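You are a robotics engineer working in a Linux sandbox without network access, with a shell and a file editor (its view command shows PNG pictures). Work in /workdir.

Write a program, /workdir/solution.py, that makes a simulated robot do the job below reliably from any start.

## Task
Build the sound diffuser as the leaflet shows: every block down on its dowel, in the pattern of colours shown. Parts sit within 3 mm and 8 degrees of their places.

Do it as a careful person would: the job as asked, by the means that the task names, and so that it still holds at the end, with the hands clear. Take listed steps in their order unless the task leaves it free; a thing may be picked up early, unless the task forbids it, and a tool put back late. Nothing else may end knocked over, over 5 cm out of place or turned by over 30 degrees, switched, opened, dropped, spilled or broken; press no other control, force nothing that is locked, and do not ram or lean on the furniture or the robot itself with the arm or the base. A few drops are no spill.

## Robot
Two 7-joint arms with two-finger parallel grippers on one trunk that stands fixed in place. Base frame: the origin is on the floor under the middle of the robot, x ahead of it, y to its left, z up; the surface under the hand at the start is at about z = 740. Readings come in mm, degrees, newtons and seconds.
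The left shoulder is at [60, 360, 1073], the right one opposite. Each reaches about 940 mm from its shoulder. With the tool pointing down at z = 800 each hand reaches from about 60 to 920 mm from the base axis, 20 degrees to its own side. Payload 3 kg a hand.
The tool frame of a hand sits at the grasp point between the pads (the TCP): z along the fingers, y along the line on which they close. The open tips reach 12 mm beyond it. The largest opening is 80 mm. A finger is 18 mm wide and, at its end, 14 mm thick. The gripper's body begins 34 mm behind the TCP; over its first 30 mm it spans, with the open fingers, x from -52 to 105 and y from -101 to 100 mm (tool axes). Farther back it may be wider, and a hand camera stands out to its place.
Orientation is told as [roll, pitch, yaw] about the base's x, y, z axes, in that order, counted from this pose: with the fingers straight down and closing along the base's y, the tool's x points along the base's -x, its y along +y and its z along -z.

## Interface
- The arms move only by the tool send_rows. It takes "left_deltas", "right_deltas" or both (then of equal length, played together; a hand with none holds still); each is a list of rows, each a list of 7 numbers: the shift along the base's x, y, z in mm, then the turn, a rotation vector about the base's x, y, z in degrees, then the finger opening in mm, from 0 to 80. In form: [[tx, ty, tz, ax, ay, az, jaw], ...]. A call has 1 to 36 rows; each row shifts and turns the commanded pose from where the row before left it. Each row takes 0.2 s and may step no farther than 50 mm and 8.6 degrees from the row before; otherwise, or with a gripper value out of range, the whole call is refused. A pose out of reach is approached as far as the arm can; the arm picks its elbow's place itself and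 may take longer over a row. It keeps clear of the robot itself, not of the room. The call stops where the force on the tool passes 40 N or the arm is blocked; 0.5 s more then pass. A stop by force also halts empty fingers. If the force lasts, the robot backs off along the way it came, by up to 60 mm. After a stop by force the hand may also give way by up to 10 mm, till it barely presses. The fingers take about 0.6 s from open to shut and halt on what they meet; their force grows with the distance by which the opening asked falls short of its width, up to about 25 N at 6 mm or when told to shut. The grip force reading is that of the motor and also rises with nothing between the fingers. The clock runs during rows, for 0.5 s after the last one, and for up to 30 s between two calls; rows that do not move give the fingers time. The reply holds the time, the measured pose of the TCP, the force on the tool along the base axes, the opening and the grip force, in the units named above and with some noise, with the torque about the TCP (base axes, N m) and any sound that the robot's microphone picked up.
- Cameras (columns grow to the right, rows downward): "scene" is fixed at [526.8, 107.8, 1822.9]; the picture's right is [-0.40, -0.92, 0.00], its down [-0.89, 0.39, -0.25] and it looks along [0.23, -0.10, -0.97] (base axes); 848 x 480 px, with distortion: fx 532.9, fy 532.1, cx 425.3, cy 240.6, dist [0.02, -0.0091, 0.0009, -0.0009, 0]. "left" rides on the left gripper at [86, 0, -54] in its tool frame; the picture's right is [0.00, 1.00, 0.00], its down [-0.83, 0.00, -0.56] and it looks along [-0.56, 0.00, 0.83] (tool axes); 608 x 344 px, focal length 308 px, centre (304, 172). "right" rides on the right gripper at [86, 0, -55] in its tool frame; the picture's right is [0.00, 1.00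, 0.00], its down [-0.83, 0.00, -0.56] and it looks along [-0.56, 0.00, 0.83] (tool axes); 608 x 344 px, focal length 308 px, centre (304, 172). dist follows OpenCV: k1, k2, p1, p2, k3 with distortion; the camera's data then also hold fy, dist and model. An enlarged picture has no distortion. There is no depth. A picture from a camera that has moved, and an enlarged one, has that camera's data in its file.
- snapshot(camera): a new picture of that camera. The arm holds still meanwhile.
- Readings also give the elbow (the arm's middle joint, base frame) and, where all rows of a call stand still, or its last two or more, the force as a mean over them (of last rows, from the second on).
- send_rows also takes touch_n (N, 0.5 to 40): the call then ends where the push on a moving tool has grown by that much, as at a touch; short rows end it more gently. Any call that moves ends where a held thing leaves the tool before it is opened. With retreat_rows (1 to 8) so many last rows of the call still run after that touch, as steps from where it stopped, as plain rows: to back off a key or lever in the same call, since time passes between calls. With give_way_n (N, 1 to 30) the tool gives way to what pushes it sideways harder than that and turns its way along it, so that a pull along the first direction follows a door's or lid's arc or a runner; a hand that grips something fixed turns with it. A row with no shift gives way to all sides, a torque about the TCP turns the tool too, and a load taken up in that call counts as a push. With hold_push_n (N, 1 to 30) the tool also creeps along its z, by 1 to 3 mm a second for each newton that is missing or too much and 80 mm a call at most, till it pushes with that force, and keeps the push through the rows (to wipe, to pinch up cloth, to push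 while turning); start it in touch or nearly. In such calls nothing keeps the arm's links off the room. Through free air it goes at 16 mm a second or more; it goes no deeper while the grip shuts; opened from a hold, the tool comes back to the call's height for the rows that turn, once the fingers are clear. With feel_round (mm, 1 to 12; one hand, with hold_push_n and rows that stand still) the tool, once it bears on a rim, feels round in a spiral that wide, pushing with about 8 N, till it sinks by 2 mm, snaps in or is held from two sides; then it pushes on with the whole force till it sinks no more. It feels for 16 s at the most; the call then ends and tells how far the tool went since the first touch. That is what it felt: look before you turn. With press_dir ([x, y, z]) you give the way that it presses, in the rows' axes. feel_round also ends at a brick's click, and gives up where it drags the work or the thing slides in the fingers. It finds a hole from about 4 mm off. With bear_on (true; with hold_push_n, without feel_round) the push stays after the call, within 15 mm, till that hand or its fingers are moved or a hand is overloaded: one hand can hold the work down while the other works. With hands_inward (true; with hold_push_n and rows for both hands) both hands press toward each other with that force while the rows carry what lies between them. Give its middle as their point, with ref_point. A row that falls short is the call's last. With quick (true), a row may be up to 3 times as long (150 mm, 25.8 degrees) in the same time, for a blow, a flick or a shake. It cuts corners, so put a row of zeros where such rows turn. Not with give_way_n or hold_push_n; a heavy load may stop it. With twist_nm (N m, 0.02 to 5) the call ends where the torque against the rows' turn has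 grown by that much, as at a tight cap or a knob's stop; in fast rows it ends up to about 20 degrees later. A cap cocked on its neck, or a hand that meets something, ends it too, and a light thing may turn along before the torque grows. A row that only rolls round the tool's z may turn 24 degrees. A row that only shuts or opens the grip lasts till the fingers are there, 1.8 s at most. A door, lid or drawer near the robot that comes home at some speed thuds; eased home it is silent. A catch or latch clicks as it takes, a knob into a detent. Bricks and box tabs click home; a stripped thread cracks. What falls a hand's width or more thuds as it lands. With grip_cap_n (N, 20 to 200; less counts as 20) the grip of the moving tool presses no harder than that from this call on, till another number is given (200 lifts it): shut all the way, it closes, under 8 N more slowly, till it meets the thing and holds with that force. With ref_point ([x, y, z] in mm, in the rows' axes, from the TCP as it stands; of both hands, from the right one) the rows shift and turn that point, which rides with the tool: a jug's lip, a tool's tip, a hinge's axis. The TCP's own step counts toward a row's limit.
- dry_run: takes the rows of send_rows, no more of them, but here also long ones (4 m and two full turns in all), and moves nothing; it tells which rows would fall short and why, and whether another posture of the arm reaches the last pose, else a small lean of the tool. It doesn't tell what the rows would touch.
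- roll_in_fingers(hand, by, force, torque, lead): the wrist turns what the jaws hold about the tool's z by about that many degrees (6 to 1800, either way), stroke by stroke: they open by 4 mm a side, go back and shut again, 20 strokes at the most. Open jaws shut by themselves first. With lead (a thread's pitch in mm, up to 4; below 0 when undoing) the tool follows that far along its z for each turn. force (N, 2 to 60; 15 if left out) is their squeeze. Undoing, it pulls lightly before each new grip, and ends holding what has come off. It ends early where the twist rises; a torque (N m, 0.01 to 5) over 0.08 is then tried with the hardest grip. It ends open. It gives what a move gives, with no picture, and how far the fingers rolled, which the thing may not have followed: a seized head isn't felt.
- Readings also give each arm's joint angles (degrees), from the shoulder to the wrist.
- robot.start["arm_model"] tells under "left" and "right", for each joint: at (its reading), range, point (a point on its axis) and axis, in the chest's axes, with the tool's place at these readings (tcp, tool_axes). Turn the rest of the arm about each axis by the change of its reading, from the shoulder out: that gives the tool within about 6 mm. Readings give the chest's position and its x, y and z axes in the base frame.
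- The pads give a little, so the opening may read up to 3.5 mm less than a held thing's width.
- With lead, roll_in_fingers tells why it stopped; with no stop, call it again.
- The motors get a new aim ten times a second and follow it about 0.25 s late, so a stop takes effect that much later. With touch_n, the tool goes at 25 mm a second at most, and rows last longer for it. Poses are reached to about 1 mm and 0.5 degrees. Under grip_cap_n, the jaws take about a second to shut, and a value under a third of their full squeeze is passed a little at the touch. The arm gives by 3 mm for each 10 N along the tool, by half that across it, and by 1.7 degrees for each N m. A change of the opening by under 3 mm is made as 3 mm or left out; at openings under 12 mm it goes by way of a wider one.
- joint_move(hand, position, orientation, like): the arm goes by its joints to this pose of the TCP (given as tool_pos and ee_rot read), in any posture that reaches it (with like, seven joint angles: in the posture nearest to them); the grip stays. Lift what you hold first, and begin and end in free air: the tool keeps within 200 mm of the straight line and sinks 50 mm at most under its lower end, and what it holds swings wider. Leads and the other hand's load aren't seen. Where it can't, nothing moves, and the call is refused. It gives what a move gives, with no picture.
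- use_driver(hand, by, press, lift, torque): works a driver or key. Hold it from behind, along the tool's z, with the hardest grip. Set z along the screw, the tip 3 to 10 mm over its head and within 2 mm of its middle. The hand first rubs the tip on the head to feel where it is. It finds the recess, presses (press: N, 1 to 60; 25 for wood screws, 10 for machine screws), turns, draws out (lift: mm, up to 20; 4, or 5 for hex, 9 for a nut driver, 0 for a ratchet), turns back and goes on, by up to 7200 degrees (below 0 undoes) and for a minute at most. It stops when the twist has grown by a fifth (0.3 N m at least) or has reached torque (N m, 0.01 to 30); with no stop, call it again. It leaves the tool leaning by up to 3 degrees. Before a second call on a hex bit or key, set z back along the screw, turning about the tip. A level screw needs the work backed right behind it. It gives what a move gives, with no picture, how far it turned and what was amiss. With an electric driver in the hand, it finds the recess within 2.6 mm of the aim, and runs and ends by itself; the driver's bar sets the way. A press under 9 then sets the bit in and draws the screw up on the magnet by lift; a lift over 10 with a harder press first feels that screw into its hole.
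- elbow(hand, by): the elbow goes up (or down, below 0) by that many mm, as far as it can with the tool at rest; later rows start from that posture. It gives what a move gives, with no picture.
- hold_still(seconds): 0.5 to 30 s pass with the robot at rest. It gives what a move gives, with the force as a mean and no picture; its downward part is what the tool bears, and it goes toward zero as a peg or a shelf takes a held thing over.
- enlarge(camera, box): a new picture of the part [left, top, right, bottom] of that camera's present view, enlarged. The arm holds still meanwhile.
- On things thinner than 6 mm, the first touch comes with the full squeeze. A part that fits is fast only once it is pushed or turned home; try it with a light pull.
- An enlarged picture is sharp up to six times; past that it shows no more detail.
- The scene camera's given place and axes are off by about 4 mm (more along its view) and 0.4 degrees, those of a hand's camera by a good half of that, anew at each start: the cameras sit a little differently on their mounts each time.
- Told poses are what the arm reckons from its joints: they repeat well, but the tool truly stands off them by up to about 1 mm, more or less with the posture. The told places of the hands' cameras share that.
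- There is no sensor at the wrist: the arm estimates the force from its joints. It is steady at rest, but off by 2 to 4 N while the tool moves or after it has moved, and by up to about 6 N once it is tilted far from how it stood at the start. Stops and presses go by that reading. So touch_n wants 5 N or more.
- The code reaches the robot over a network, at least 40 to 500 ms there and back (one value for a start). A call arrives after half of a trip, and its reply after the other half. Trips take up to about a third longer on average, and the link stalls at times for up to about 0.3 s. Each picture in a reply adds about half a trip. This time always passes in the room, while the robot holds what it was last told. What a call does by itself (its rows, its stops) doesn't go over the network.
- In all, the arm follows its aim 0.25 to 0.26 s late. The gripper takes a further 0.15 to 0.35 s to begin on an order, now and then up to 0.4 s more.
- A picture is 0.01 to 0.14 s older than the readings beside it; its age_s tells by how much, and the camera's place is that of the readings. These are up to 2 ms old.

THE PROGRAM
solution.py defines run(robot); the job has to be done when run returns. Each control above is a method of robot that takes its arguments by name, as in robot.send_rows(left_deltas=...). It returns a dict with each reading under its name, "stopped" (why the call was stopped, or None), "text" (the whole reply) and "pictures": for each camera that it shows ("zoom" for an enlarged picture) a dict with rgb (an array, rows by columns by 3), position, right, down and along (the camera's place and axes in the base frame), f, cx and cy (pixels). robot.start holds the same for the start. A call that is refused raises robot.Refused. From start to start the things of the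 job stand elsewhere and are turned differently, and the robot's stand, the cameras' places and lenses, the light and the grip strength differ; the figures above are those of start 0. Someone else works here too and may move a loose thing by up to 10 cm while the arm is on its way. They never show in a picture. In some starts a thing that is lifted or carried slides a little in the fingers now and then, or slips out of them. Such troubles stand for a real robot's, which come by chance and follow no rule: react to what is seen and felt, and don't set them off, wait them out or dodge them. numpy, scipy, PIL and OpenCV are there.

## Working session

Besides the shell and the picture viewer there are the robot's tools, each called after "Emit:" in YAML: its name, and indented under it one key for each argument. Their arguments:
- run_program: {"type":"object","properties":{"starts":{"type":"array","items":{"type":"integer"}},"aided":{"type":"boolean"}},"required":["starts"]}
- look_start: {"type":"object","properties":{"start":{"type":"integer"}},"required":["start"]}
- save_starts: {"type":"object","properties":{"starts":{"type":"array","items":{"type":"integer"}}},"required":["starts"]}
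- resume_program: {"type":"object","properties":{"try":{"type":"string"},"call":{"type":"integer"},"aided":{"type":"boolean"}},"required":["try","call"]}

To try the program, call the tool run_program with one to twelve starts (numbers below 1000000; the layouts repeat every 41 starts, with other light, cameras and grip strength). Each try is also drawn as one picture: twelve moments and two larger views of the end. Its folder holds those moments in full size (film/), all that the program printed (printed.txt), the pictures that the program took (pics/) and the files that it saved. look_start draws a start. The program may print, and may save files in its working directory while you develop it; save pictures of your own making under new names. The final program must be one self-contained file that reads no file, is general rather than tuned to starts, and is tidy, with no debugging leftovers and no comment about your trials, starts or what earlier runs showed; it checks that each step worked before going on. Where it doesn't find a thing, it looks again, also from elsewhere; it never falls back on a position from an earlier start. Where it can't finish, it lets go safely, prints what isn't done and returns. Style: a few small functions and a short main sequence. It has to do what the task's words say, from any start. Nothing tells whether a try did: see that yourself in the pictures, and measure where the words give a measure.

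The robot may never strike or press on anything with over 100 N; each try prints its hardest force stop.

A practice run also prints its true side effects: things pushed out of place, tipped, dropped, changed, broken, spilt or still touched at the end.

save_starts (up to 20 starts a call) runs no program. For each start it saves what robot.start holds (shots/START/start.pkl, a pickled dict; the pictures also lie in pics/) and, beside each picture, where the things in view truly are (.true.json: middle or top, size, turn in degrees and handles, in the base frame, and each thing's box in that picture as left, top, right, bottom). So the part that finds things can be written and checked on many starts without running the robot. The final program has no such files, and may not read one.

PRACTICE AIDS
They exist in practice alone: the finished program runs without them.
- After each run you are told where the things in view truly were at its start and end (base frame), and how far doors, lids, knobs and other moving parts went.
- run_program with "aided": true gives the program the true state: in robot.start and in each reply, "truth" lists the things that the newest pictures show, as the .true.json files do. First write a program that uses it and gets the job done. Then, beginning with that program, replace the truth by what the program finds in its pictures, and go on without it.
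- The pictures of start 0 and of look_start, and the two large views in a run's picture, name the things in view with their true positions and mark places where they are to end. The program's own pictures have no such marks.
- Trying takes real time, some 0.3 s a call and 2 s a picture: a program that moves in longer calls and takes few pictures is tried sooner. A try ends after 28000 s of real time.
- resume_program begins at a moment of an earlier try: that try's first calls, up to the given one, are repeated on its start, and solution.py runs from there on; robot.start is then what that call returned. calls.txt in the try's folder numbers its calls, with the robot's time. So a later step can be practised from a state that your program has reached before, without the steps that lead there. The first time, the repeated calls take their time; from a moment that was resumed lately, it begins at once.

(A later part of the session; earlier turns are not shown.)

```bash
cd /workdir && cat src/c_finding.py src/d_leaflet.py
```

```text
# ---------------------------------------------------------------- finding things

def overhead(views, z, kinds, ignore=()):
    """Map of how far the views agree that the plane at height z shows one of these colours."""
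    plane = np.array([[0, MAP_STEP, MAP[0, 0, 0]], [MAP_STEP, 0, MAP[0, 0, 1]], [0, 0, z], [0, 0, 1]])
    total = np.zeros((*MAP.shape[:2], 2), np.float32)
    for view in views:
        seen = (view.labels != UNSEEN) & ~view.shows(ignore)
        layers = cv2.warpPerspective(np.dstack([view.shows(kinds), seen]).astype(np.float32),
                                     view.matrix @ plane, MAP.shape[1::-1], flags=cv2.WARP_INVERSE_MAP)
        slant = ((MAP - view.eye[:2]) ** 2).sum(2) / (view.eye[2] - z) ** 2
        total += layers / (1 + slant[..., None]) ** 2
    return total[..., 0] / (total[..., 1] + .01)


def matches(inner, outer, half, yaws, least):
    """Places and yaws, best first, of a rectangle filled in one map and bordered in another."""
    size = int((norm(half) + 10) / MAP_STEP)
    grid = (np.indices((2 * size + 1,) * 2).transpose(1, 2, 0) - size) * MAP_STEP
    scores = []
    for yaw in yaws:
        beyond = (abs(grid @ turned(yaw)[:2, :2]) - half).max(2)
        masks = beyond < -2, (beyond > 2) & (beyond < 8)
        scores.append(sum(cv2.filter2D(layer, -1, (mask / mask.sum()).astype(np.float32))
                          for layer, mask in zip((inner, outer), masks)))
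    best, turn = np.max(scores, 0), np.argmax(scores, 0)
    while best.max() > least:
        index = np.unravel_index(best.argmax(), best.shape)
        yield MAP[index], yaws[turn[index]]
        best[norm(MAP - MAP[index], axis=2) < 30] = -1


def share(views, box, kinds, others=(), if_hidden=0.):
    """How much of what is visible of a box has one of these colours."""
    points = apply(box.at, np.random.default_rng(0).uniform(-.85, .85, (150, 3)) * box.half)
    hits = [if_hidden] * 8
    for view in views:
        free = ray_depths(view.eye, points, [box, *others, *view.fingers]).argmin(1) == 0
        hits += list(view.shows_at(points[free], kinds))
    return np.mean(hits)


def stands_out(views, block, others):
    """How much of a block's outline has another colour just outside it."""
    hits = []
    for view in views:
        points, normals = visible_outline(view, [block], others)
        aside = normals * (3.5 * norm(block.centre - view.eye) / view.focal)
        hits += list(~view.shows_at(points + aside, [block.kind]))
    return np.mean(hits) if hits else 0.


def find_trays(views):
    felt = (overhead(views, TRAY_FLOOR, ['felt'], HEIGHT) > .5).astype(np.uint8)
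    felt = cv2.morphologyEx(felt, cv2.MORPH_OPEN, np.ones((5, 5)))
    felt = cv2.morphologyEx(felt, cv2.MORPH_CLOSE, np.ones((15, 15)))
    trays = []
    for contour in cv2.findContours(felt, cv2.RETR_EXTERNAL, cv2.CHAIN_APPROX_NONE)[0]:
        centre, size, yaw = cv2.minAreaRect(np.float32(MAP[contour[:, 0, 1], contour[:, 0, 0]]))
        if min(size) > 120:
            half = np.append(np.array(size) / 2 + 10, TRAY_FLOOR - TABLE)
            trays.append(Box('tray', pose((*centre, TABLE), (0, 0, yaw)), half))
    return trays


def find_ground(views):
    """Map of where a block can stand: bare table or felt all round."""
    bare = overhead(views, TABLE + 4, ['table', 'paper', 'felt']) > .7
    return cv2.erode(bare.astype(np.uint8), cv2.getStructuringElement(cv2.MORPH_ELLIPSE, (25, 25)),
                     borderValue=0) > 0


def level(point, trays):
    """Height of the surface at a point of the table."""
    inside = any((abs(apply(inv(t.at), (*point[:2], TABLE))) < t.half).all() for t in trays)
    return TRAY_FLOOR if inside else TABLE


def find_frame(views, placed, *guesses):
    """The frame's pose; its brass hanger tells which way round it lies."""
    wood = overhead(views, TABLE + FLOOR_TOP + 4, HEIGHT)
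    border = overhead(views, TABLE + FLOOR_TOP + 4, ['rim']) - wood
    for place, yaw in itertools.islice(matches(wood, border, FRAME_HALF - RIM, range(0, 180, 3), .3), 3):
        guesses += tuple(pose((*place, TABLE), (0, 0, yaw + flip)) for flip in (0, 180))
    hanger = span('hanger', (-12, FRAME_HALF[1] + 4, 3), (12, FRAME_HALF[1] + 20, 5))
    parts, found = frame_boxes(placed), []
    for guess in guesses:
        at, support = fit(views, parts, guess, (4, 4, 0, 0, 0, 2))
        brass = share(views, moved([hanger], at)[0], ['brass', 'orange'], moved(parts, at))
        if support > .4 and (brass > .25 or placed):
            found.append((support + brass / 3, at))
    require(found, 'the frame is not in sight')
    return max(found, key=lambda entry: entry[0])[1]


def aim_error(views, frame):
    """A camera's turn about the TCP, from how its pictures from opposite sides miss the frame."""
    turns = []
    for view in views:
        parts = moved(frame_boxes({}), inv(view.hand) @ frame)
        at, support = fit([view], parts, view.hand, (0, 0, 0, .4, .4, .4))
        if support > .6:
            turns.append(angles_of(inv(view.hand) @ at))
    return pose(angles=np.mean(turns, 0)) if len(turns) > 2 else np.eye(4)


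def standing_guesses(views, colour, trays):
    taller = [other for other in HEIGHT if HEIGHT[other] > HEIGHT[colour]]
    solid = np.minimum(overhead(views, TABLE + 4 + HEIGHT[colour], [colour], taller),
                       overhead(views, TRAY_FLOOR + 4, HEIGHT))
    for place, yaw in matches(solid, -solid, np.full(2, WIDTH / 2), range(0, 90, 9), .35):
        yield block_at(colour, pose((*place, level(place, trays) + HEIGHT[colour] / 2), (0, 0, yaw)))


def refit(views, block, doubt, others=(), reach=10):
    """The block laid on its edges in the views; doubt is along the base's axes."""
    spot = pose(block.centre)
    at, support = fit(views, moved([block], inv(spot)), spot, doubt, others, reach)
    return moved([block], at @ inv(spot))[0], support


def likeliest(views, guesses, doubt, others, least_contrast=0.):
    """How sure the best of some guesses at one block is once it is fitted, and that block."""
    block, support = max((refit(views, guess, doubt, others, 6) for guess in guesses),
                         key=lambda result: result[1])
    contrast = max(stands_out(views, block, others), least_contrast)
    return support * share(views, block, [block.kind], others) * contrast, block


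def still_there(views, block, others):
    sureness, seen = likeliest(views, [block], (3, 3, 0, 0, 0, 5), others)
    return sureness > SURE and norm(seen.centre - block.centre) < 6


def looks_seated(views, block, others):
    """False where another colour shows in the block's place, or its edges show it standing proud."""
    seen, support = refit(views, block, (.5, .5, 6, 0, 0, 1), others, 16)
    proud = support > .6 and seen.centre[2] - block.centre[2] > 5
    return not proud and share(views, block, [block.kind], others, if_hidden=1.) > .15


def apart(block, others):
    return gaps(block.at[None], moved([block], inv(block.at)), others).min()


def find_standing(views, wanted, trays, fixed):
    """The blocks that stand on the table and the trays, tall ones first as they hide the others."""
    blocks = []
    for colour in reversed(HEIGHT):
        guesses = [g for g in standing_guesses(views, colour, trays) if apart(g, fixed + blocks) > -8]
        rated = [likeliest(views, [guess, replace(guess, at=guess.at @ turned(45))], (3, 3, 0, 0, 0, 10),
                           fixed + blocks + [g for g in guesses if norm(g.centre - guess.centre) > 45])
                 for guess in guesses]
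        found = []
        for sureness, block in sorted(rated, key=lambda entry: -entry[0]):
            if sureness > SURE and len(found) < wanted[colour] and apart(block, fixed + blocks + found) > -4:
                found.append(block)
        blocks += found
    return blocks


def evidence(view, colour, known):
    """Per pixel: 1 for this colour where no known thing explains it, below 0 for anything else."""
    shown = view.shows([colour])
    score = np.where(shown, 1, np.where(view.shows(['table', 'felt', 'paper']), -1, -.3))
    score[view.covered(known + view.fingers) & ~shown] = 0
    score[view.covered(box for box in known if box.kind == colour)] = 0
    return cv2.GaussianBlur(score, (0, 0), 1.5)


def nearest(image, pixels):
    """The image's values at the pixels; 0 outside it."""
    columns, rows = np.moveaxis((pixels + 1.5).clip(0, np.add(image.shape[::-1], 1)).astype(int), -1, 0)
    return np.pad(image, 1)[rows, columns]


def agreement(views, scores, points):
    """The mean evidence at each point over the views that take it in."""
    total, count = 0, 1
    for view, score in zip(views, scores):
        pixels = view.project(points)
        total, count = total + nearest(score, pixels), count + view.inside(pixels)
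    return total / count


def stray_spots(views, colour, known, near):
    """Places, likeliest first, where a block of this colour may be in any attitude."""
    known = [replace(box, kind='cream') if box.kind == 'floor' else box for box in known]
    points = np.stack([np.insert(MAP[::3, ::3], 2, z, 2) for z in np.arange(TABLE + 12, TABLE + 150, 9)])
    solid = agreement(views, [evidence(view, colour, known) for view in views], points)
    score = uniform_filter(solid, 3) - uniform_filter(solid, (3, 13, 13)).clip(0) - (points[..., 2] - TABLE) / 600
    if near is not None:
        score -= norm(points[..., :2] - near[:2], axis=-1).clip(0, 300) / 500
    while True:
        spot = points[np.unravel_index(score.argmax(), score.shape)]
        score[norm(points[..., :2] - spot[:2], axis=-1) < 70] = -np.inf
        yield spot


def strange_edges(view, known):
    """Edges that no known thing explains, as complex numbers at twice the angle of their slope."""
    detail = (view.light - cv2.GaussianBlur(view.light, (0, 0), 2)) / (cv2.blur(view.light, (9, 9)) + .03)
    slope = cv2.Sobel(detail, -1, 1, 0) + 1j * cv2.Sobel(detail, -1, 0, 1)
    edges = (slope ** 2).sum(2) / ((abs(slope) ** 2).sum(2) + .1)
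    lines = np.vstack([view.project(box.corners)[EDGES] for box in known]).round().astype(np.int32)
    edges[cv2.polylines(view.covered(view.fingers).astype(np.uint8), lines, False, 1, 3) > 0] = 0
    return edges


def edge_agreement(view, edges, corners):
    """How well the twelve edges of each box run along those of a picture."""
    start, end = np.moveaxis(view.project(corners)[:, EDGES], 2, 0)
    across = ((end - start) @ (1j, 1)) ** 2
    return (nearest(edges, np.linspace(start, end, 5)[1:4]).mean(0) * across / (abs(across) + 50)).real.mean(1)


def stray_guesses(views, colour, spot, known):
    """Blocks near the spot, in any attitude, that keep to the colour and the edges in all the views."""
    scores, edges = zip(*((evidence(view, colour, known), strange_edges(view, known)) for view in views))
    random, shape, poses = np.random.default_rng(0), block_at(colour, np.eye(4)), pose(spot)[None]
    hull = np.array(list(itertools.product((-.9, 0, .9), repeat=3))) * shape.half
    for count, shift, turn, blur in ((60000, 25, 180, 4), (100, 5, 12, 3), (100, 4, 8, 2), (100, 2, 5, 1.5),
                                     (100, 1, 3, 1)):
        nudges = np.tile(np.eye(4), (len(poses) * count, 1, 1))
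        nudges[:, :3, 3] = random.normal(0, shift, (len(nudges), 3))
        nudges[:, :3, :3] = Rotation.from_rotvec(random.normal(0, turn, (len(nudges), 3)), True).as_matrix()
        nudges[::count] = np.eye(4)
        tries = poses.repeat(count, 0) @ nudges
        points, corners = (p @ tries[:, :3, :3].transpose(0, 2, 1) + tries[:, None, :3, 3]
                           for p in (hull, shape.corners))
        rating = agreement(views, scores, points).mean(1) - (TABLE - points[..., 2].min(1)).clip(0) / 20
        for view, found in zip(views, edges):
            rating += 2 * blur * edge_agreement(view, gaussian_filter(found, blur), corners) / len(views)
        best = rating.reshape(60, -1).argmax(1) + np.arange(60) * (len(rating) // 60)
        poses = tries[best[rating[best].argsort()[::-1]]]
    guesses = []
    for block in (block_at(colour, at) for at in poses):
        if all(norm(block.corners[:, None] - other.corners, axis=2).min(1).mean() > 4 for other in guesses):
            guesses.append(block)
    return guesses[:8]


def hole_sign(views, block, others):
    """Above 0 where the underside is seen to have the hole, below 0 where it is seen plain."""
    ring = np.array([turned(angle)[:3, 0] for angle in range(0, 360, 45)])
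    points = apply(block.at, np.vstack([2 * ring, 11 * ring]) - (0, 0, block.half[2]))
    signs = [0]
    for view in views:
        facing = unit(points[0] - view.eye) @ block.at[:3, 2]
        free = ray_depths(view.eye, points, [block, *others, *view.fingers]).argmin(1) == 0
        pixels = view.project(points)
        if facing > .3 and free.all() and view.inside(pixels).all():
            light = view.rgb[tuple(pixels.round().astype(int).T[::-1])].sum(1) + 10
            signs.append(facing * (.85 - np.sort(light[:8])[2] / np.median(light[8:])))
    return sum(signs)


def find_stray(views, colour, spot, known):
    """The block near the spot, its z axis pointing away from its hole, or None."""
    least_contrast = .7 if colour == 'cream' else 0.  # it may lie on the frame's floor, which looks the same
    guesses = stray_guesses(views, colour, spot, known)
    sureness, block = likeliest(views, guesses, (2, 2, 2, 5, 5, 5), known, least_contrast)
    afloat = max(apart(block, known + [TABLE_TOP]), 0)
    solid = [box for box in known if box.kind != 'dowel'] + [TABLE_TOP]
    if sureness - afloat / 100 < SURE or apart(replace(block, half=np.zeros(3)), solid) < 8:
        return None
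    ways = [block, replace(block, at=block.at @ pose(angles=(180, 0, 0)))]
    return max(ways, key=lambda way: hole_sign(views, way, known) + way.at[2, 2] / 100)


def quadrilaterals(view):
    """Dark four-sided outlines on a bright ground, corners clockwise from a long side."""
    light = view.rgb.mean(2)
    dark = (light < .55 * cv2.dilate(light, np.ones((41, 41)))).astype(np.uint8)
    for contour in cv2.findContours(dark, cv2.RETR_LIST, cv2.CHAIN_APPROX_NONE)[0]:
        if cv2.contourArea(contour) > 700:
            filled = cv2.drawContours(np.zeros_like(dark), [contour], 0, 1, cv2.FILLED)
            size = int(cv2.contourArea(contour) ** .5 / 4) | 1
            core = cv2.findNonZero(cv2.morphologyEx(filled, cv2.MORPH_OPEN, np.ones((size, size))))
            if core is not None and len(core) > 700:
                corners = np.float32(cv2.approxPolyN(cv2.convexHull(core), 4)).reshape(-1, 2)
                if len(corners) == 4:
                    sides = norm(corners - np.roll(corners, -1, 0), axis=1)
                    yield from (np.roll(corners, -k - sides.argmax(), 0) for k in (0, 2))


def read_panel(view, corners):
    """Colours of a drawing of the frame from above, and how poorly it fits being one."""
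    outer = np.float32([(-1, 1), (1, 1), (1, -1), (-1, -1)] * FRAME_HALF)
    to_picture = cv2.getPerspectiveTransform(outer, corners)

    def sample(points):
        pixels = cv2.perspectiveTransform(np.float32(points), to_picture)
        return cv2.remap(view.rgb, pixels, None, cv2.INTER_LINEAR, borderMode=cv2.BORDER_REPLICATE)

    spots = np.array(list(itertools.product((-1, 0, 1), repeat=2)))
    paper = np.median(sample([[(x, FRAME_HALF[1] + 14) for x in (-100, -60, 60, 100)]])[0], 0)
    hanger = np.median(sample([6 * spots + (0, FRAME_HALF[1] + 10)])[0], 0)
    cells = sample([8 * spots + cell_pose(cell, 0)[:2, 3] for cell in CELLS])
    costs = colour_costs(cells, paper * (.5, .52, .55))
    costs = np.array([costs[colour].mean(1) for colour in HEIGHT])
    pattern = {cell: list(HEIGHT)[index] for cell, index in zip(CELLS, costs.argmin(0))}
    marked = hanger[2] / paper[2] < .7 * hanger[0] / paper[0] and len(set(pattern.values())) > 2
    return costs.min(0).max() if marked else np.inf, pattern, corners, paper


def find_panel(view):
    return min((read_panel(view, corners) for corners in quadrilaterals(view)),
               key=lambda reading: reading[0], default=(np.inf, None, None, None))


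def leaflet_box(view, corners, paper):
    """The leaflet as an obstacle, from where its sheet stands on the table."""
    def on_table(pixels):
        rays = view.rays(pixels)
        return view.eye + rays * (TABLE - view.eye[2]) / np.minimum(rays[:, 2:], -.05)

    sheet = (abs(np.log((view.rgb + 3) / paper)) < .2).all(2).astype(np.uint8)
    patches = cv2.connectedComponents(cv2.morphologyEx(sheet, cv2.MORPH_CLOSE, np.ones((5, 5))))[1]
    around = cv2.polylines(np.zeros_like(sheet), [np.int32(corners)], True, 1, 11) & sheet
    rows, columns = np.nonzero(patches == np.bincount(patches[around > 0]).argmax())
    ground = on_table(np.c_[columns, rows].astype(float))
    facing = max(map(turned, range(-20, 21)),
                 key=lambda turn: np.sum(ground @ turn[:3, 0] < (ground @ turn[:3, 0]).min() + 10))
    ground = apply(inv(facing), ground)
    foot = np.percentile(ground[:, 0], .2)
    sides = ground[ground[:, 0] < foot + 25, 1]
    lean = facing @ pose((foot, 0, TABLE), (0, 12, 0))
    return moved([span('leaflet', (0, sides.min(), 0), (150, sides.max(), 340))], lean)[0]
```

```bash
cd /workdir && cat src/e_arm.py src/f_planning.py
```

```text
# ---------------------------------------------------------------- the arms

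class Arm:
    """One arm with its gripper and camera."""

    def __init__(self, robot, side):
        self.robot, self.side, self.sign = robot, side, 1 if side == 'left' else -1
        self.shoulder = np.array([60, 360 * self.sign, 1073.])
        self.reading, self.jaw = robot.start, 80.
        self.told_mount = self.mount = self.grey = None
        self.held = None  # the gripped block, in the hand's frame

    @property
    def at(self):
        return pose(self.reading[self.side + '_tool_pos'], self.reading[self.side + '_ee_rot'])

    @property
    def opening(self):
        return self.reading[self.side + '_opening']

    def posture(self, poses):
        """With the elbow up: the wrist's distance from the shoulder, how far its bend is from
        the straight line where the arm loses its way, and its turn from the middle of its range."""
        up = poses[..., :3, 2]
        forearm = offset = poses[..., :3, 3] + 207 * up - self.shoulder
        for _ in range(3):
            outward = unit(np.cross(up, np.cross(forearm, up)))
            wrist = offset - 88 * outward
            stretch, ahead = norm(wrist, axis=-1, keepdims=True), unit(wrist * (1, 1, 0))
            dip = np.arccos((stretch / 786 + 60.6 / stretch).clip(-1, 1)) + .21 - np.arcsin(wrist[..., 2:] / stretch)
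            bend = (up * (ahead * np.sin(dip) + (0, 0, 1) * np.cos(dip))).sum(-1)
            forearm = ahead * np.cos(dip) - (0, 0, 1) * np.sin(dip)
            forearm += ahead * (.3 - bend[..., None]).clip(0)
        x, y = np.moveaxis(np.einsum('...i,...ij->...j', outward, poses[..., :3, :2]), -1, 0)
        turn = (np.degrees(np.arctan2(-y, x)) + 45 * self.sign + 180) % 360 - 180
        return stretch[..., 0], bend - .6 * abs(np.cross(ahead, up)[..., 2]), turn

    def reaches(self, poses, middle):
        """Whether the hand gets there, and above it, keeping clear of the other arm and the wall."""
        stretch, bend, turn = self.posture(np.array([poses, raised(poses, 150)]))
        easy = (stretch > FOLDED) & (stretch < STRETCH) & (bend > -.25) & (abs(turn) < 148 - .2 * lean(poses))
        fingers, wrist = (self.sign * (poses[..., 1, :] @ (0, 0, up, 1) - middle) for up in (0, 207))
        ahead, aside = np.moveaxis(poses[..., :2, :] @ (0, 0, 207, 1) - self.shoulder[:2], -1, 0)
        clear = (np.minimum(fingers, wrist) > -250) & (wrist < 520) & (self.sign * aside > -1.6 * ahead)
        return easy.all(0) & clear & (lean(poses) < 65)

    def path(self, start, end, step):
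        """Poses in a straight line to the end, the hand's turn staying within the wrist's range."""
        def state(at):
            tilt = np.cross((0, 0, 1), at[:3, 2]) / np.sinc(lean(at) / 180)
            yaw = angles_of(inv(tilted(tilt)) @ at)[2]
            x, y = at[:2, 3] - self.shoulder[:2]
            about = np.degrees(np.arctan2(y, x)) - 45 * self.sign + self.posture(at)[2]
            return np.r_[at[:3, 3], tilt, (yaw - about + 180) % 360 - 180 + about]

        shift, tilt, spin = map(norm, np.split(state(end) - state(start), (3, 6)))
        count = int(np.ceil(max(shift / step, (np.degrees(tilt) + spin) / 8.4)))
        return [pose(between[:3]) @ tilted(between[3:6]) @ turned(between[6])
                for between in np.linspace(state(start), state(end), 1 + count)[1:]]

    def rows(self, poses):
        return [[*(at - last)[:3, 3].tolist(), *turn_vector(at @ inv(last)).tolist(), self.jaw]
                for last, at in zip(poses, poses[1:])]

    def elbow_is_aside(self):
        """Turning the hand or dodging the other arm takes it aside, where it could meet the wall."""
        aside = unit(np.cross((0, 0, 1), apply(self.at, (0, 0, 207)) - self.shoulder))
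        return abs((self.reading[self.side + '_elbow'] - self.shoulder) @ aside) > 60

    def move(self, *targets, step=45, mind_elbow=False, **options):
        """Moves through the targets, in short stages while the elbow needs raising; tells why if it stops."""
        poses = [self.at]
        for target in targets:
            poses += self.path(poses[-1], target, step)
        poses.append(poses[-1])
        while len(poses) > 1:
            stage = poses[:5 if mind_elbow and self.elbow_is_aside() else 37]
            self.reading = self.robot.send_rows(**{self.side + '_deltas': self.rows(stage)}, **options)
            if self.reading['stopped'] or norm((self.at - stage[-1])[:3, 3]) > 80:
                return self.reading['stopped'] or 'fell short'
            if mind_elbow and self.elbow_is_aside():
                self.reading = self.robot.elbow(hand=self.side, by=200)
            poses = poses[len(stage) - 1:]
        return None

    def go(self, *targets, slack=6, **options):
        stop = self.move(*targets, **options)
        require(not stop, f'the {self.side} arm {stop}')
        require(norm((self.at - targets[-1])[:3, 3]) < slack, f'the {self.side} arm fell short')

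    def cross(self, *targets, step=45):
        """A long move through free air."""
        self.go(*targets, step=step, slack=80, mind_elbow=True)

    def unwind(self):
        """The rolling joints can wind against each other; if they have, a joint move up high undoes it."""
        if max(map(abs, self.reading[self.side + '_joint angles'][:5:2])) > 85:
            self.move(at_height(self.at, 1050))
            with suppress(self.robot.Refused):
                self.reading = self.robot.joint_move(hand=self.side, position=[550, 200 * self.sign, 1050],
                                                     orientation=[0, 0, 0], like=[15, 5, 0, 120, 0, 55, 15])

    def set_jaw(self, opening):
        self.jaw = float(opening)
        self.move()

    def picture(self, box=None):
        if box:
            return self.robot.enlarge(camera=self.side, box=box)['pictures']['zoom']
        return self.robot.snapshot(camera=self.side)['pictures'][self.side]

    def find_mount(self, pictures):
        self.reading = self.robot.hold_still(seconds=.5)
        self.told_mount = inv(self.at) @ camera_pose(self.picture())
        self.grey = table_grey(pictures[0]['rgb'])
        self.mount = true_mount(pictures, self.told_mount, self.grey)

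    def view(self, picture):
        hand = camera_pose(picture) @ inv(self.told_mount)
        return View(picture, hand @ self.mount, hand, self.opening, self.grey)

    def look(self, box=None):
        return self.view(self.picture(box))
# ---------------------------------------------------------------- planning

@dataclass
class Table:
    """What is known of the things on the table."""
    pattern: dict = field(default_factory=dict)
    leaflet: Box = None
    frame: np.ndarray = None
    middle: float = 0.
    ground: np.ndarray = None
    trays: list = field(default_factory=list)
    blocks: list = field(default_factory=list)
    placed: dict = field(default_factory=dict)
    last_spot: np.ndarray = None
    setbacks: int = 0  # since a block was last set in

    @property
    def near_edge(self):
        return MAP[self.ground.mean(1) > .2, 0, 0].min() - 36

    @property
    def far_limit(self):
        """How far out a hand can turn freely."""
        return min(720, self.leaflet.corners[:, 0].min() - 130) if self.leaflet else 720

    def empty_cells(self, colour=None):
        return [cell for cell in CELLS if cell not in self.placed and colour in (None, self.pattern.get(cell))]

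    def missing(self, colour):
        return len(self.empty_cells(colour)) - sum(block.kind == colour for block in self.blocks)

    def loose(self, without=None):
        return [block for block in self.blocks if block is not without]

    def things(self, without=None):
        return [self.leaflet] + self.loose(without) + moved(frame_boxes(self.placed), self.frame)

    def stands(self, block):
        """Whether a block is upright on the table or a tray."""
        foot = block.centre[2] - block.half[2]
        return lean(block.at) < 4 and abs(foot - level(block.centre, self.trays)) < 4


@dataclass
class Plan:
    """How an arm takes a block to its target; grip is the hand's pose on the block."""
    score: float
    arm: Arm
    block: Box
    start: np.ndarray
    grip: np.ndarray
    target: np.ndarray
    cell: tuple
    in_the_way: Box


def grips(colour, standing):
    """Poses of the hand on a block, and how awkward each is."""
    block = block_at(colour, np.eye(4))
    top = block.half[2] - min(9, HEIGHT[colour] - 24)
    if standing:
        choices = itertools.product(range(-36, 37, 12), (0, -6, 6, -11, 11), (top, top + 3, top + 6))
    else:
        choices = itertools.product(range(-180, 180, 6), range(-18, 19, 6), (0, top, -top, top + 5, -top - 5))
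    poses = np.array([pose((shift, 0, z), (0, tilt, 0)) for tilt, shift, z in choices])
    inset = (block.half - abs(poses @ (0, 0, -5, 1))[:, :3]).min(1)
    poses = poses[(inset > 5) & (gaps(poses, hand_boxes(80), [block])[:, 0] > 4)]
    return poses, abs(poses[:, 0, 3]) / 4 + (abs(poses[:, 2, 3]) - top).clip(0) / 2.5


def room(table, arms, poses, opening, least, block):
    """Clearance [arm, pose] of the hand, HOPELESS where clearing can't help, and the block in its way."""
    spot = poses.reshape(-1, 4, 4)[0, :3, 3]
    near = [box for box in [TABLE_TOP] + tray_boxes(table.trays) + table.things(block)
            if norm(box.centre - spot) < 260 + norm(box.half)]
    usable = np.array([arm.reaches(poses, table.middle) for arm in arms])
    gap = np.zeros((*poses.shape[:-2], len(near)))
    gap[usable.any(0)] = gaps(poses[usable.any(0)], hand_boxes(opening), near)
    usable &= gap[..., [box not in table.blocks for box in near]].min(-1) >= least
    return np.where(usable, gap.min(-1), HOPELESS), np.array(near)[gap.argmin(-1)]


def strain(arms, poses):
    stretch, bend, turn = np.moveaxis([arm.posture(poses) for arm in arms], 1, 0)
    return (stretch / STRETCH) ** 20 + 8 * (.4 - bend).clip(0) + (turn / 150) ** 2 + lean(poses) / 12 + (
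        lean(poses) / 55) ** 4


def efforts_left(targets, scores):
    """What it takes to stand a block up from each target, given the scores [target, arm, grip] there."""
    moves = np.array([45 - (score + scores).max((1, 2)) for score in scores])
    efforts = np.array([300. * (lean(at) > 1) for _, at in targets])
    for _ in range(4):
        efforts = np.minimum(efforts, (moves + efforts).min(1))
    return efforts


def plans(table, arms, blocks, targets, twist):
    """The best way for each block, all alike, to each (cell, pose) of the targets.

    With a twist about the block's axis the fingers take it by its edges instead of its faces.
    After setbacks chance has a say in the choice of arm and turn, so that a failure isn't repeated.
    """
    choices, awkward = grips(blocks[0].kind, table.stands(blocks[0]))
    sees_frame = choices[:, 0, 2] > -.5  # tilted farther, the camera looks past it
    choices = turned(twist) @ choices
    width = width_in(blocks[0].at @ choices[0], blocks[0])
    random = np.random.default_rng(table.setbacks)

    def rate(at, opening, least, plenty, block, allowed=True):
        poses = (at @ QUARTERS)[:, None] @ choices
        gap, limit = room(table, arms, poses, opening, least, block)
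        gap = np.where(allowed, gap, HOPELESS)
        score = np.minimum(gap, plenty) - strain(arms, poses) - (gap < least) * (80 - 3 * gap)
        score += random.uniform(0, 2 * max(table.setbacks - 1, 0), (len(arms), len(QUARTERS), 1))
        return score, np.where(gap < least, limit, None)

    only = blocks[0] if len(blocks) == 1 else None
    ends = [rate(at, width + RELEASE - 1, 1, 5, only, sees_frame) if cell else rate(at, width + APPROACH, 3, 9, only)
            for cell, at in targets]
    efforts = efforts_left(targets, np.array([put.max(1) - awkward / 2 for put, _ in ends]))
    for block in blocks:
        take, at_start = rate(block.at, width + APPROACH, 3, 9, block)
        for (cell, at), (put, at_end), effort in zip(targets, ends, efforts):
            own_side = np.array([arm.sign * at[1, 3] / 300 for arm in arms])
            scores = take[:, :, None] + put[:, None] - awkward + own_side[:, None, None, None]
            a, i, j, g = np.unravel_index(scores.argmax(), scores.shape)
            yield Plan(scores.max() - effort, arms[a], block, block.at @ QUARTERS[i],
                       choices[g], at @ QUARTERS[j], cell, at_start[a, i, g] or at_end[a, j, g])


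def free_spots(table, block, keep_clear=()):
    """Roomy places, well back from the edges, to stand a block; a fallen one may be laid there too."""
    inland = (MAP[..., 0] > table.near_edge + 120) & (abs(MAP[..., 1] - table.middle) < 480)
    points = MAP[::7, ::7][(table.ground & inland)[::7, ::7]]
    floors = np.array([pose((*point, level(point, table.trays))) for point in points])
    post = span('post', (-20, -20, 0), (20, 20, 100))
    gap = gaps(floors, [post], [table.leaflet, frame_body(table.frame), *table.loose(block), *keep_clear]).min(1)
    score = np.minimum(gap, 90) - norm(points - (480, 0), axis=1) / 8
    score[(gap < 35) | (norm(points - block.centre[:2], axis=1) < 50)] = -np.inf
    attitudes = [pose((0, 0, block.half[2]))]
    if not table.stands(block):
        attitudes += [pose((0, 0, WIDTH / 2), (0, 90, yaw)) for yaw in (-100, -45, 45, 100)]
        attitudes += [pose((0, 0, WIDTH / 2 ** .5), (0, 90, 0)) @ turned(45), pose((0, 0, block.half[2]), (0, 180, 0))]
    spots = []
    while len(spots) < (8 + table.setbacks) * len(attitudes) and np.isfinite(score.max()):
        spots += [(None, floors[score.argmax()] @ attitude) for attitude in attitudes]
        score[norm(points - points[score.argmax()], axis=1) < 100] = -np.inf
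    require(spots, 'there is no room to stand a block')
    return spots


def direct_plan(table, arms, blocks, targets):
    for twist in [0] if table.stands(blocks[0]) else [0, 15, -15, 30, -30, 45]:
        plan = max(plans(table, arms, blocks, targets, twist), key=lambda plan: plan.score)
        if plan.score > HOPELESS:
            break
    return plan


def best_plan(table, arms, blocks, targets, keep_clear=()):
    """A move to one of the targets or, failing that, one that makes way for it."""
    plan = direct_plan(table, arms, blocks, targets)
    if plan.in_the_way is None:
        return plan
    require(plan.score > HOPELESS or plan.cell, f'a {plan.block.kind} block is out of reach')
    crowd = (plan.in_the_way if plan.score > HOPELESS else plan.block).centre
    for block in sorted(table.blocks, key=lambda block: norm(block.centre - crowd))[:6]:
        clearing = direct_plan(table, arms, [block], free_spots(table, block, keep_clear))
        if clearing.in_the_way is None:
            return clearing
    raise Setback(f'there is no room to grip a {plan.block.kind} block')


def next_plan(table, arms):
    """Stands up what has fallen; else sets in a block of the colour whose turn it is."""
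    for block in table.blocks:
        if not table.stands(block):
            return best_plan(table, arms, [block], free_spots(table, block))
    colour = next(colour for colour in HEIGHT if table.empty_cells(colour))
    blocks = [block for block in table.blocks if block.kind == colour]
    require(blocks, f'no {colour} block is in sight')
    seats = [(cell, table.frame @ seat(cell, colour)) for cell in table.empty_cells(colour)]
    return best_plan(table, arms, blocks, seats)


def way_down(placed, cell):
    """Points over a seat, in the frame's axes, that pass each neighbour's top edge at a distance.

    The gaps are hardly wider than a block, so it may brush the taller neighbours it has passed.
    """
    shifts = np.array(list(itertools.product(np.arange(-2.5, 2.6, .5), repeat=2)))
    around = [(HEIGHT[colour], abs((cell_pose(other, 0) - cell_pose(cell, 0))[:2, 3] - shifts) - WIDTH)
              for other, colour in placed.items() if norm(np.subtract(other, cell)) < 2]
    way = []
    for top in sorted({height for height, _ in around}, reverse=True):
        risk = sum(expit(-2 * gap).prod(1) for height, gap in around if height == top)
        brushing = sum((-.4 - gap.max(1)).clip(0) for height, gap in around if height > top)
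        shift = shifts[np.argmin(np.log(risk + .002) + 6 * brushing + norm(shifts, axis=1) / 5)]
        way += [(*shift, top + 5), (*shift, top - 3)]
    return np.array(way + [(0, 0, DOWEL_TOP - FLOOR_TOP + 6), (0, 0, -3)])


def frame_body(at):
    return Box('frame', raised(at, 18), np.append(FRAME_HALF, 15))


def along(at, shift):
    return np.array([pose(part * shift) @ at for part in np.linspace(0, 1, 16)])


def plan_pull(table, arms):
    """The shift that best brings the empty cells into reach, and the blocks in its way."""
    seats = np.array([table.frame @ cell_pose(cell, 120) for cell in table.empty_cells()])
    things = [table.leaflet] + table.trays + table.blocks
    fixed = np.array([thing not in table.blocks for thing in things])
    options = []
    for shift in map(np.array, itertools.product(range(0, -330, -15), range(-60, 61, 12), [0])):
        gap = gaps(along(table.frame, shift), [frame_body(np.eye(4))], things)
        pinched = gap.min(0) < np.minimum(gap[0] - .5, np.where(fixed, 8, 15))
        margin = frame_body(table.frame).corners[:, 0].min() + shift[0] - table.near_edge
        if not shift.any() or (margin > 100 and not pinched[fixed].any()):
            far = np.array([arm.posture(pose(shift) @ seats)[0] > STRETCH - 27 for arm in arms])
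            cost = .3 * far.sum() + 3 * far.all(0).sum() + 2 * pinched.sum() + norm(shift) / 100 + shift.any()
            options.append((cost, shift, list(itertools.compress(things, pinched))))
    return min(options, key=lambda option: option[0])[1:]


def rim_grips():
    """Poses of the hand astride the rim, between two dowels."""
    (a, b), z = FRAME_HALF - RIM / 2, FLOOR_TOP + 13.5
    spots = [(k * PITCH, s * b, 0) for k in range(-2, 3) for s in (-1, 1)]
    spots += [(s * a, k * PITCH / 2, 90) for k in (-1, 1) for s in (-1, 1)]
    return [pose((x, y, z), (0, 0, yaw + flip)) for x, y, yaw in spots for flip in (0, 180)]


def plan_rim_grip(table, arms, shift):
    """The arm and grip that pull the frame most nearly through its middle, if any is free."""
    inside = [box for box in frame_boxes(table.placed) if box.kind in HEIGHT] + [TABLE_TOP]
    options = []
    for arm, grip in itertools.product(arms, rim_grips()):
        path, hand = along(table.frame @ grip, shift), hand_boxes(RIM_OPENING)
        gap = min(gaps(path, hand, [table.leaflet] + tray_boxes(table.trays) + table.blocks).min(),
                  gaps(grip[None], hand, inside).min())
        if gap > 2 and arm.reaches(path, table.middle).all():
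            lever = norm(np.cross((path[0] - table.frame)[:3, 3] * (1, 1, 0), unit(shift)))
            options.append((lever / 15 - min(gap, 10) / 3 + strain([arm], path).max(), arm, grip))
    return min(options, key=lambda option: option[0], default=(0, None, None))[1:]
```

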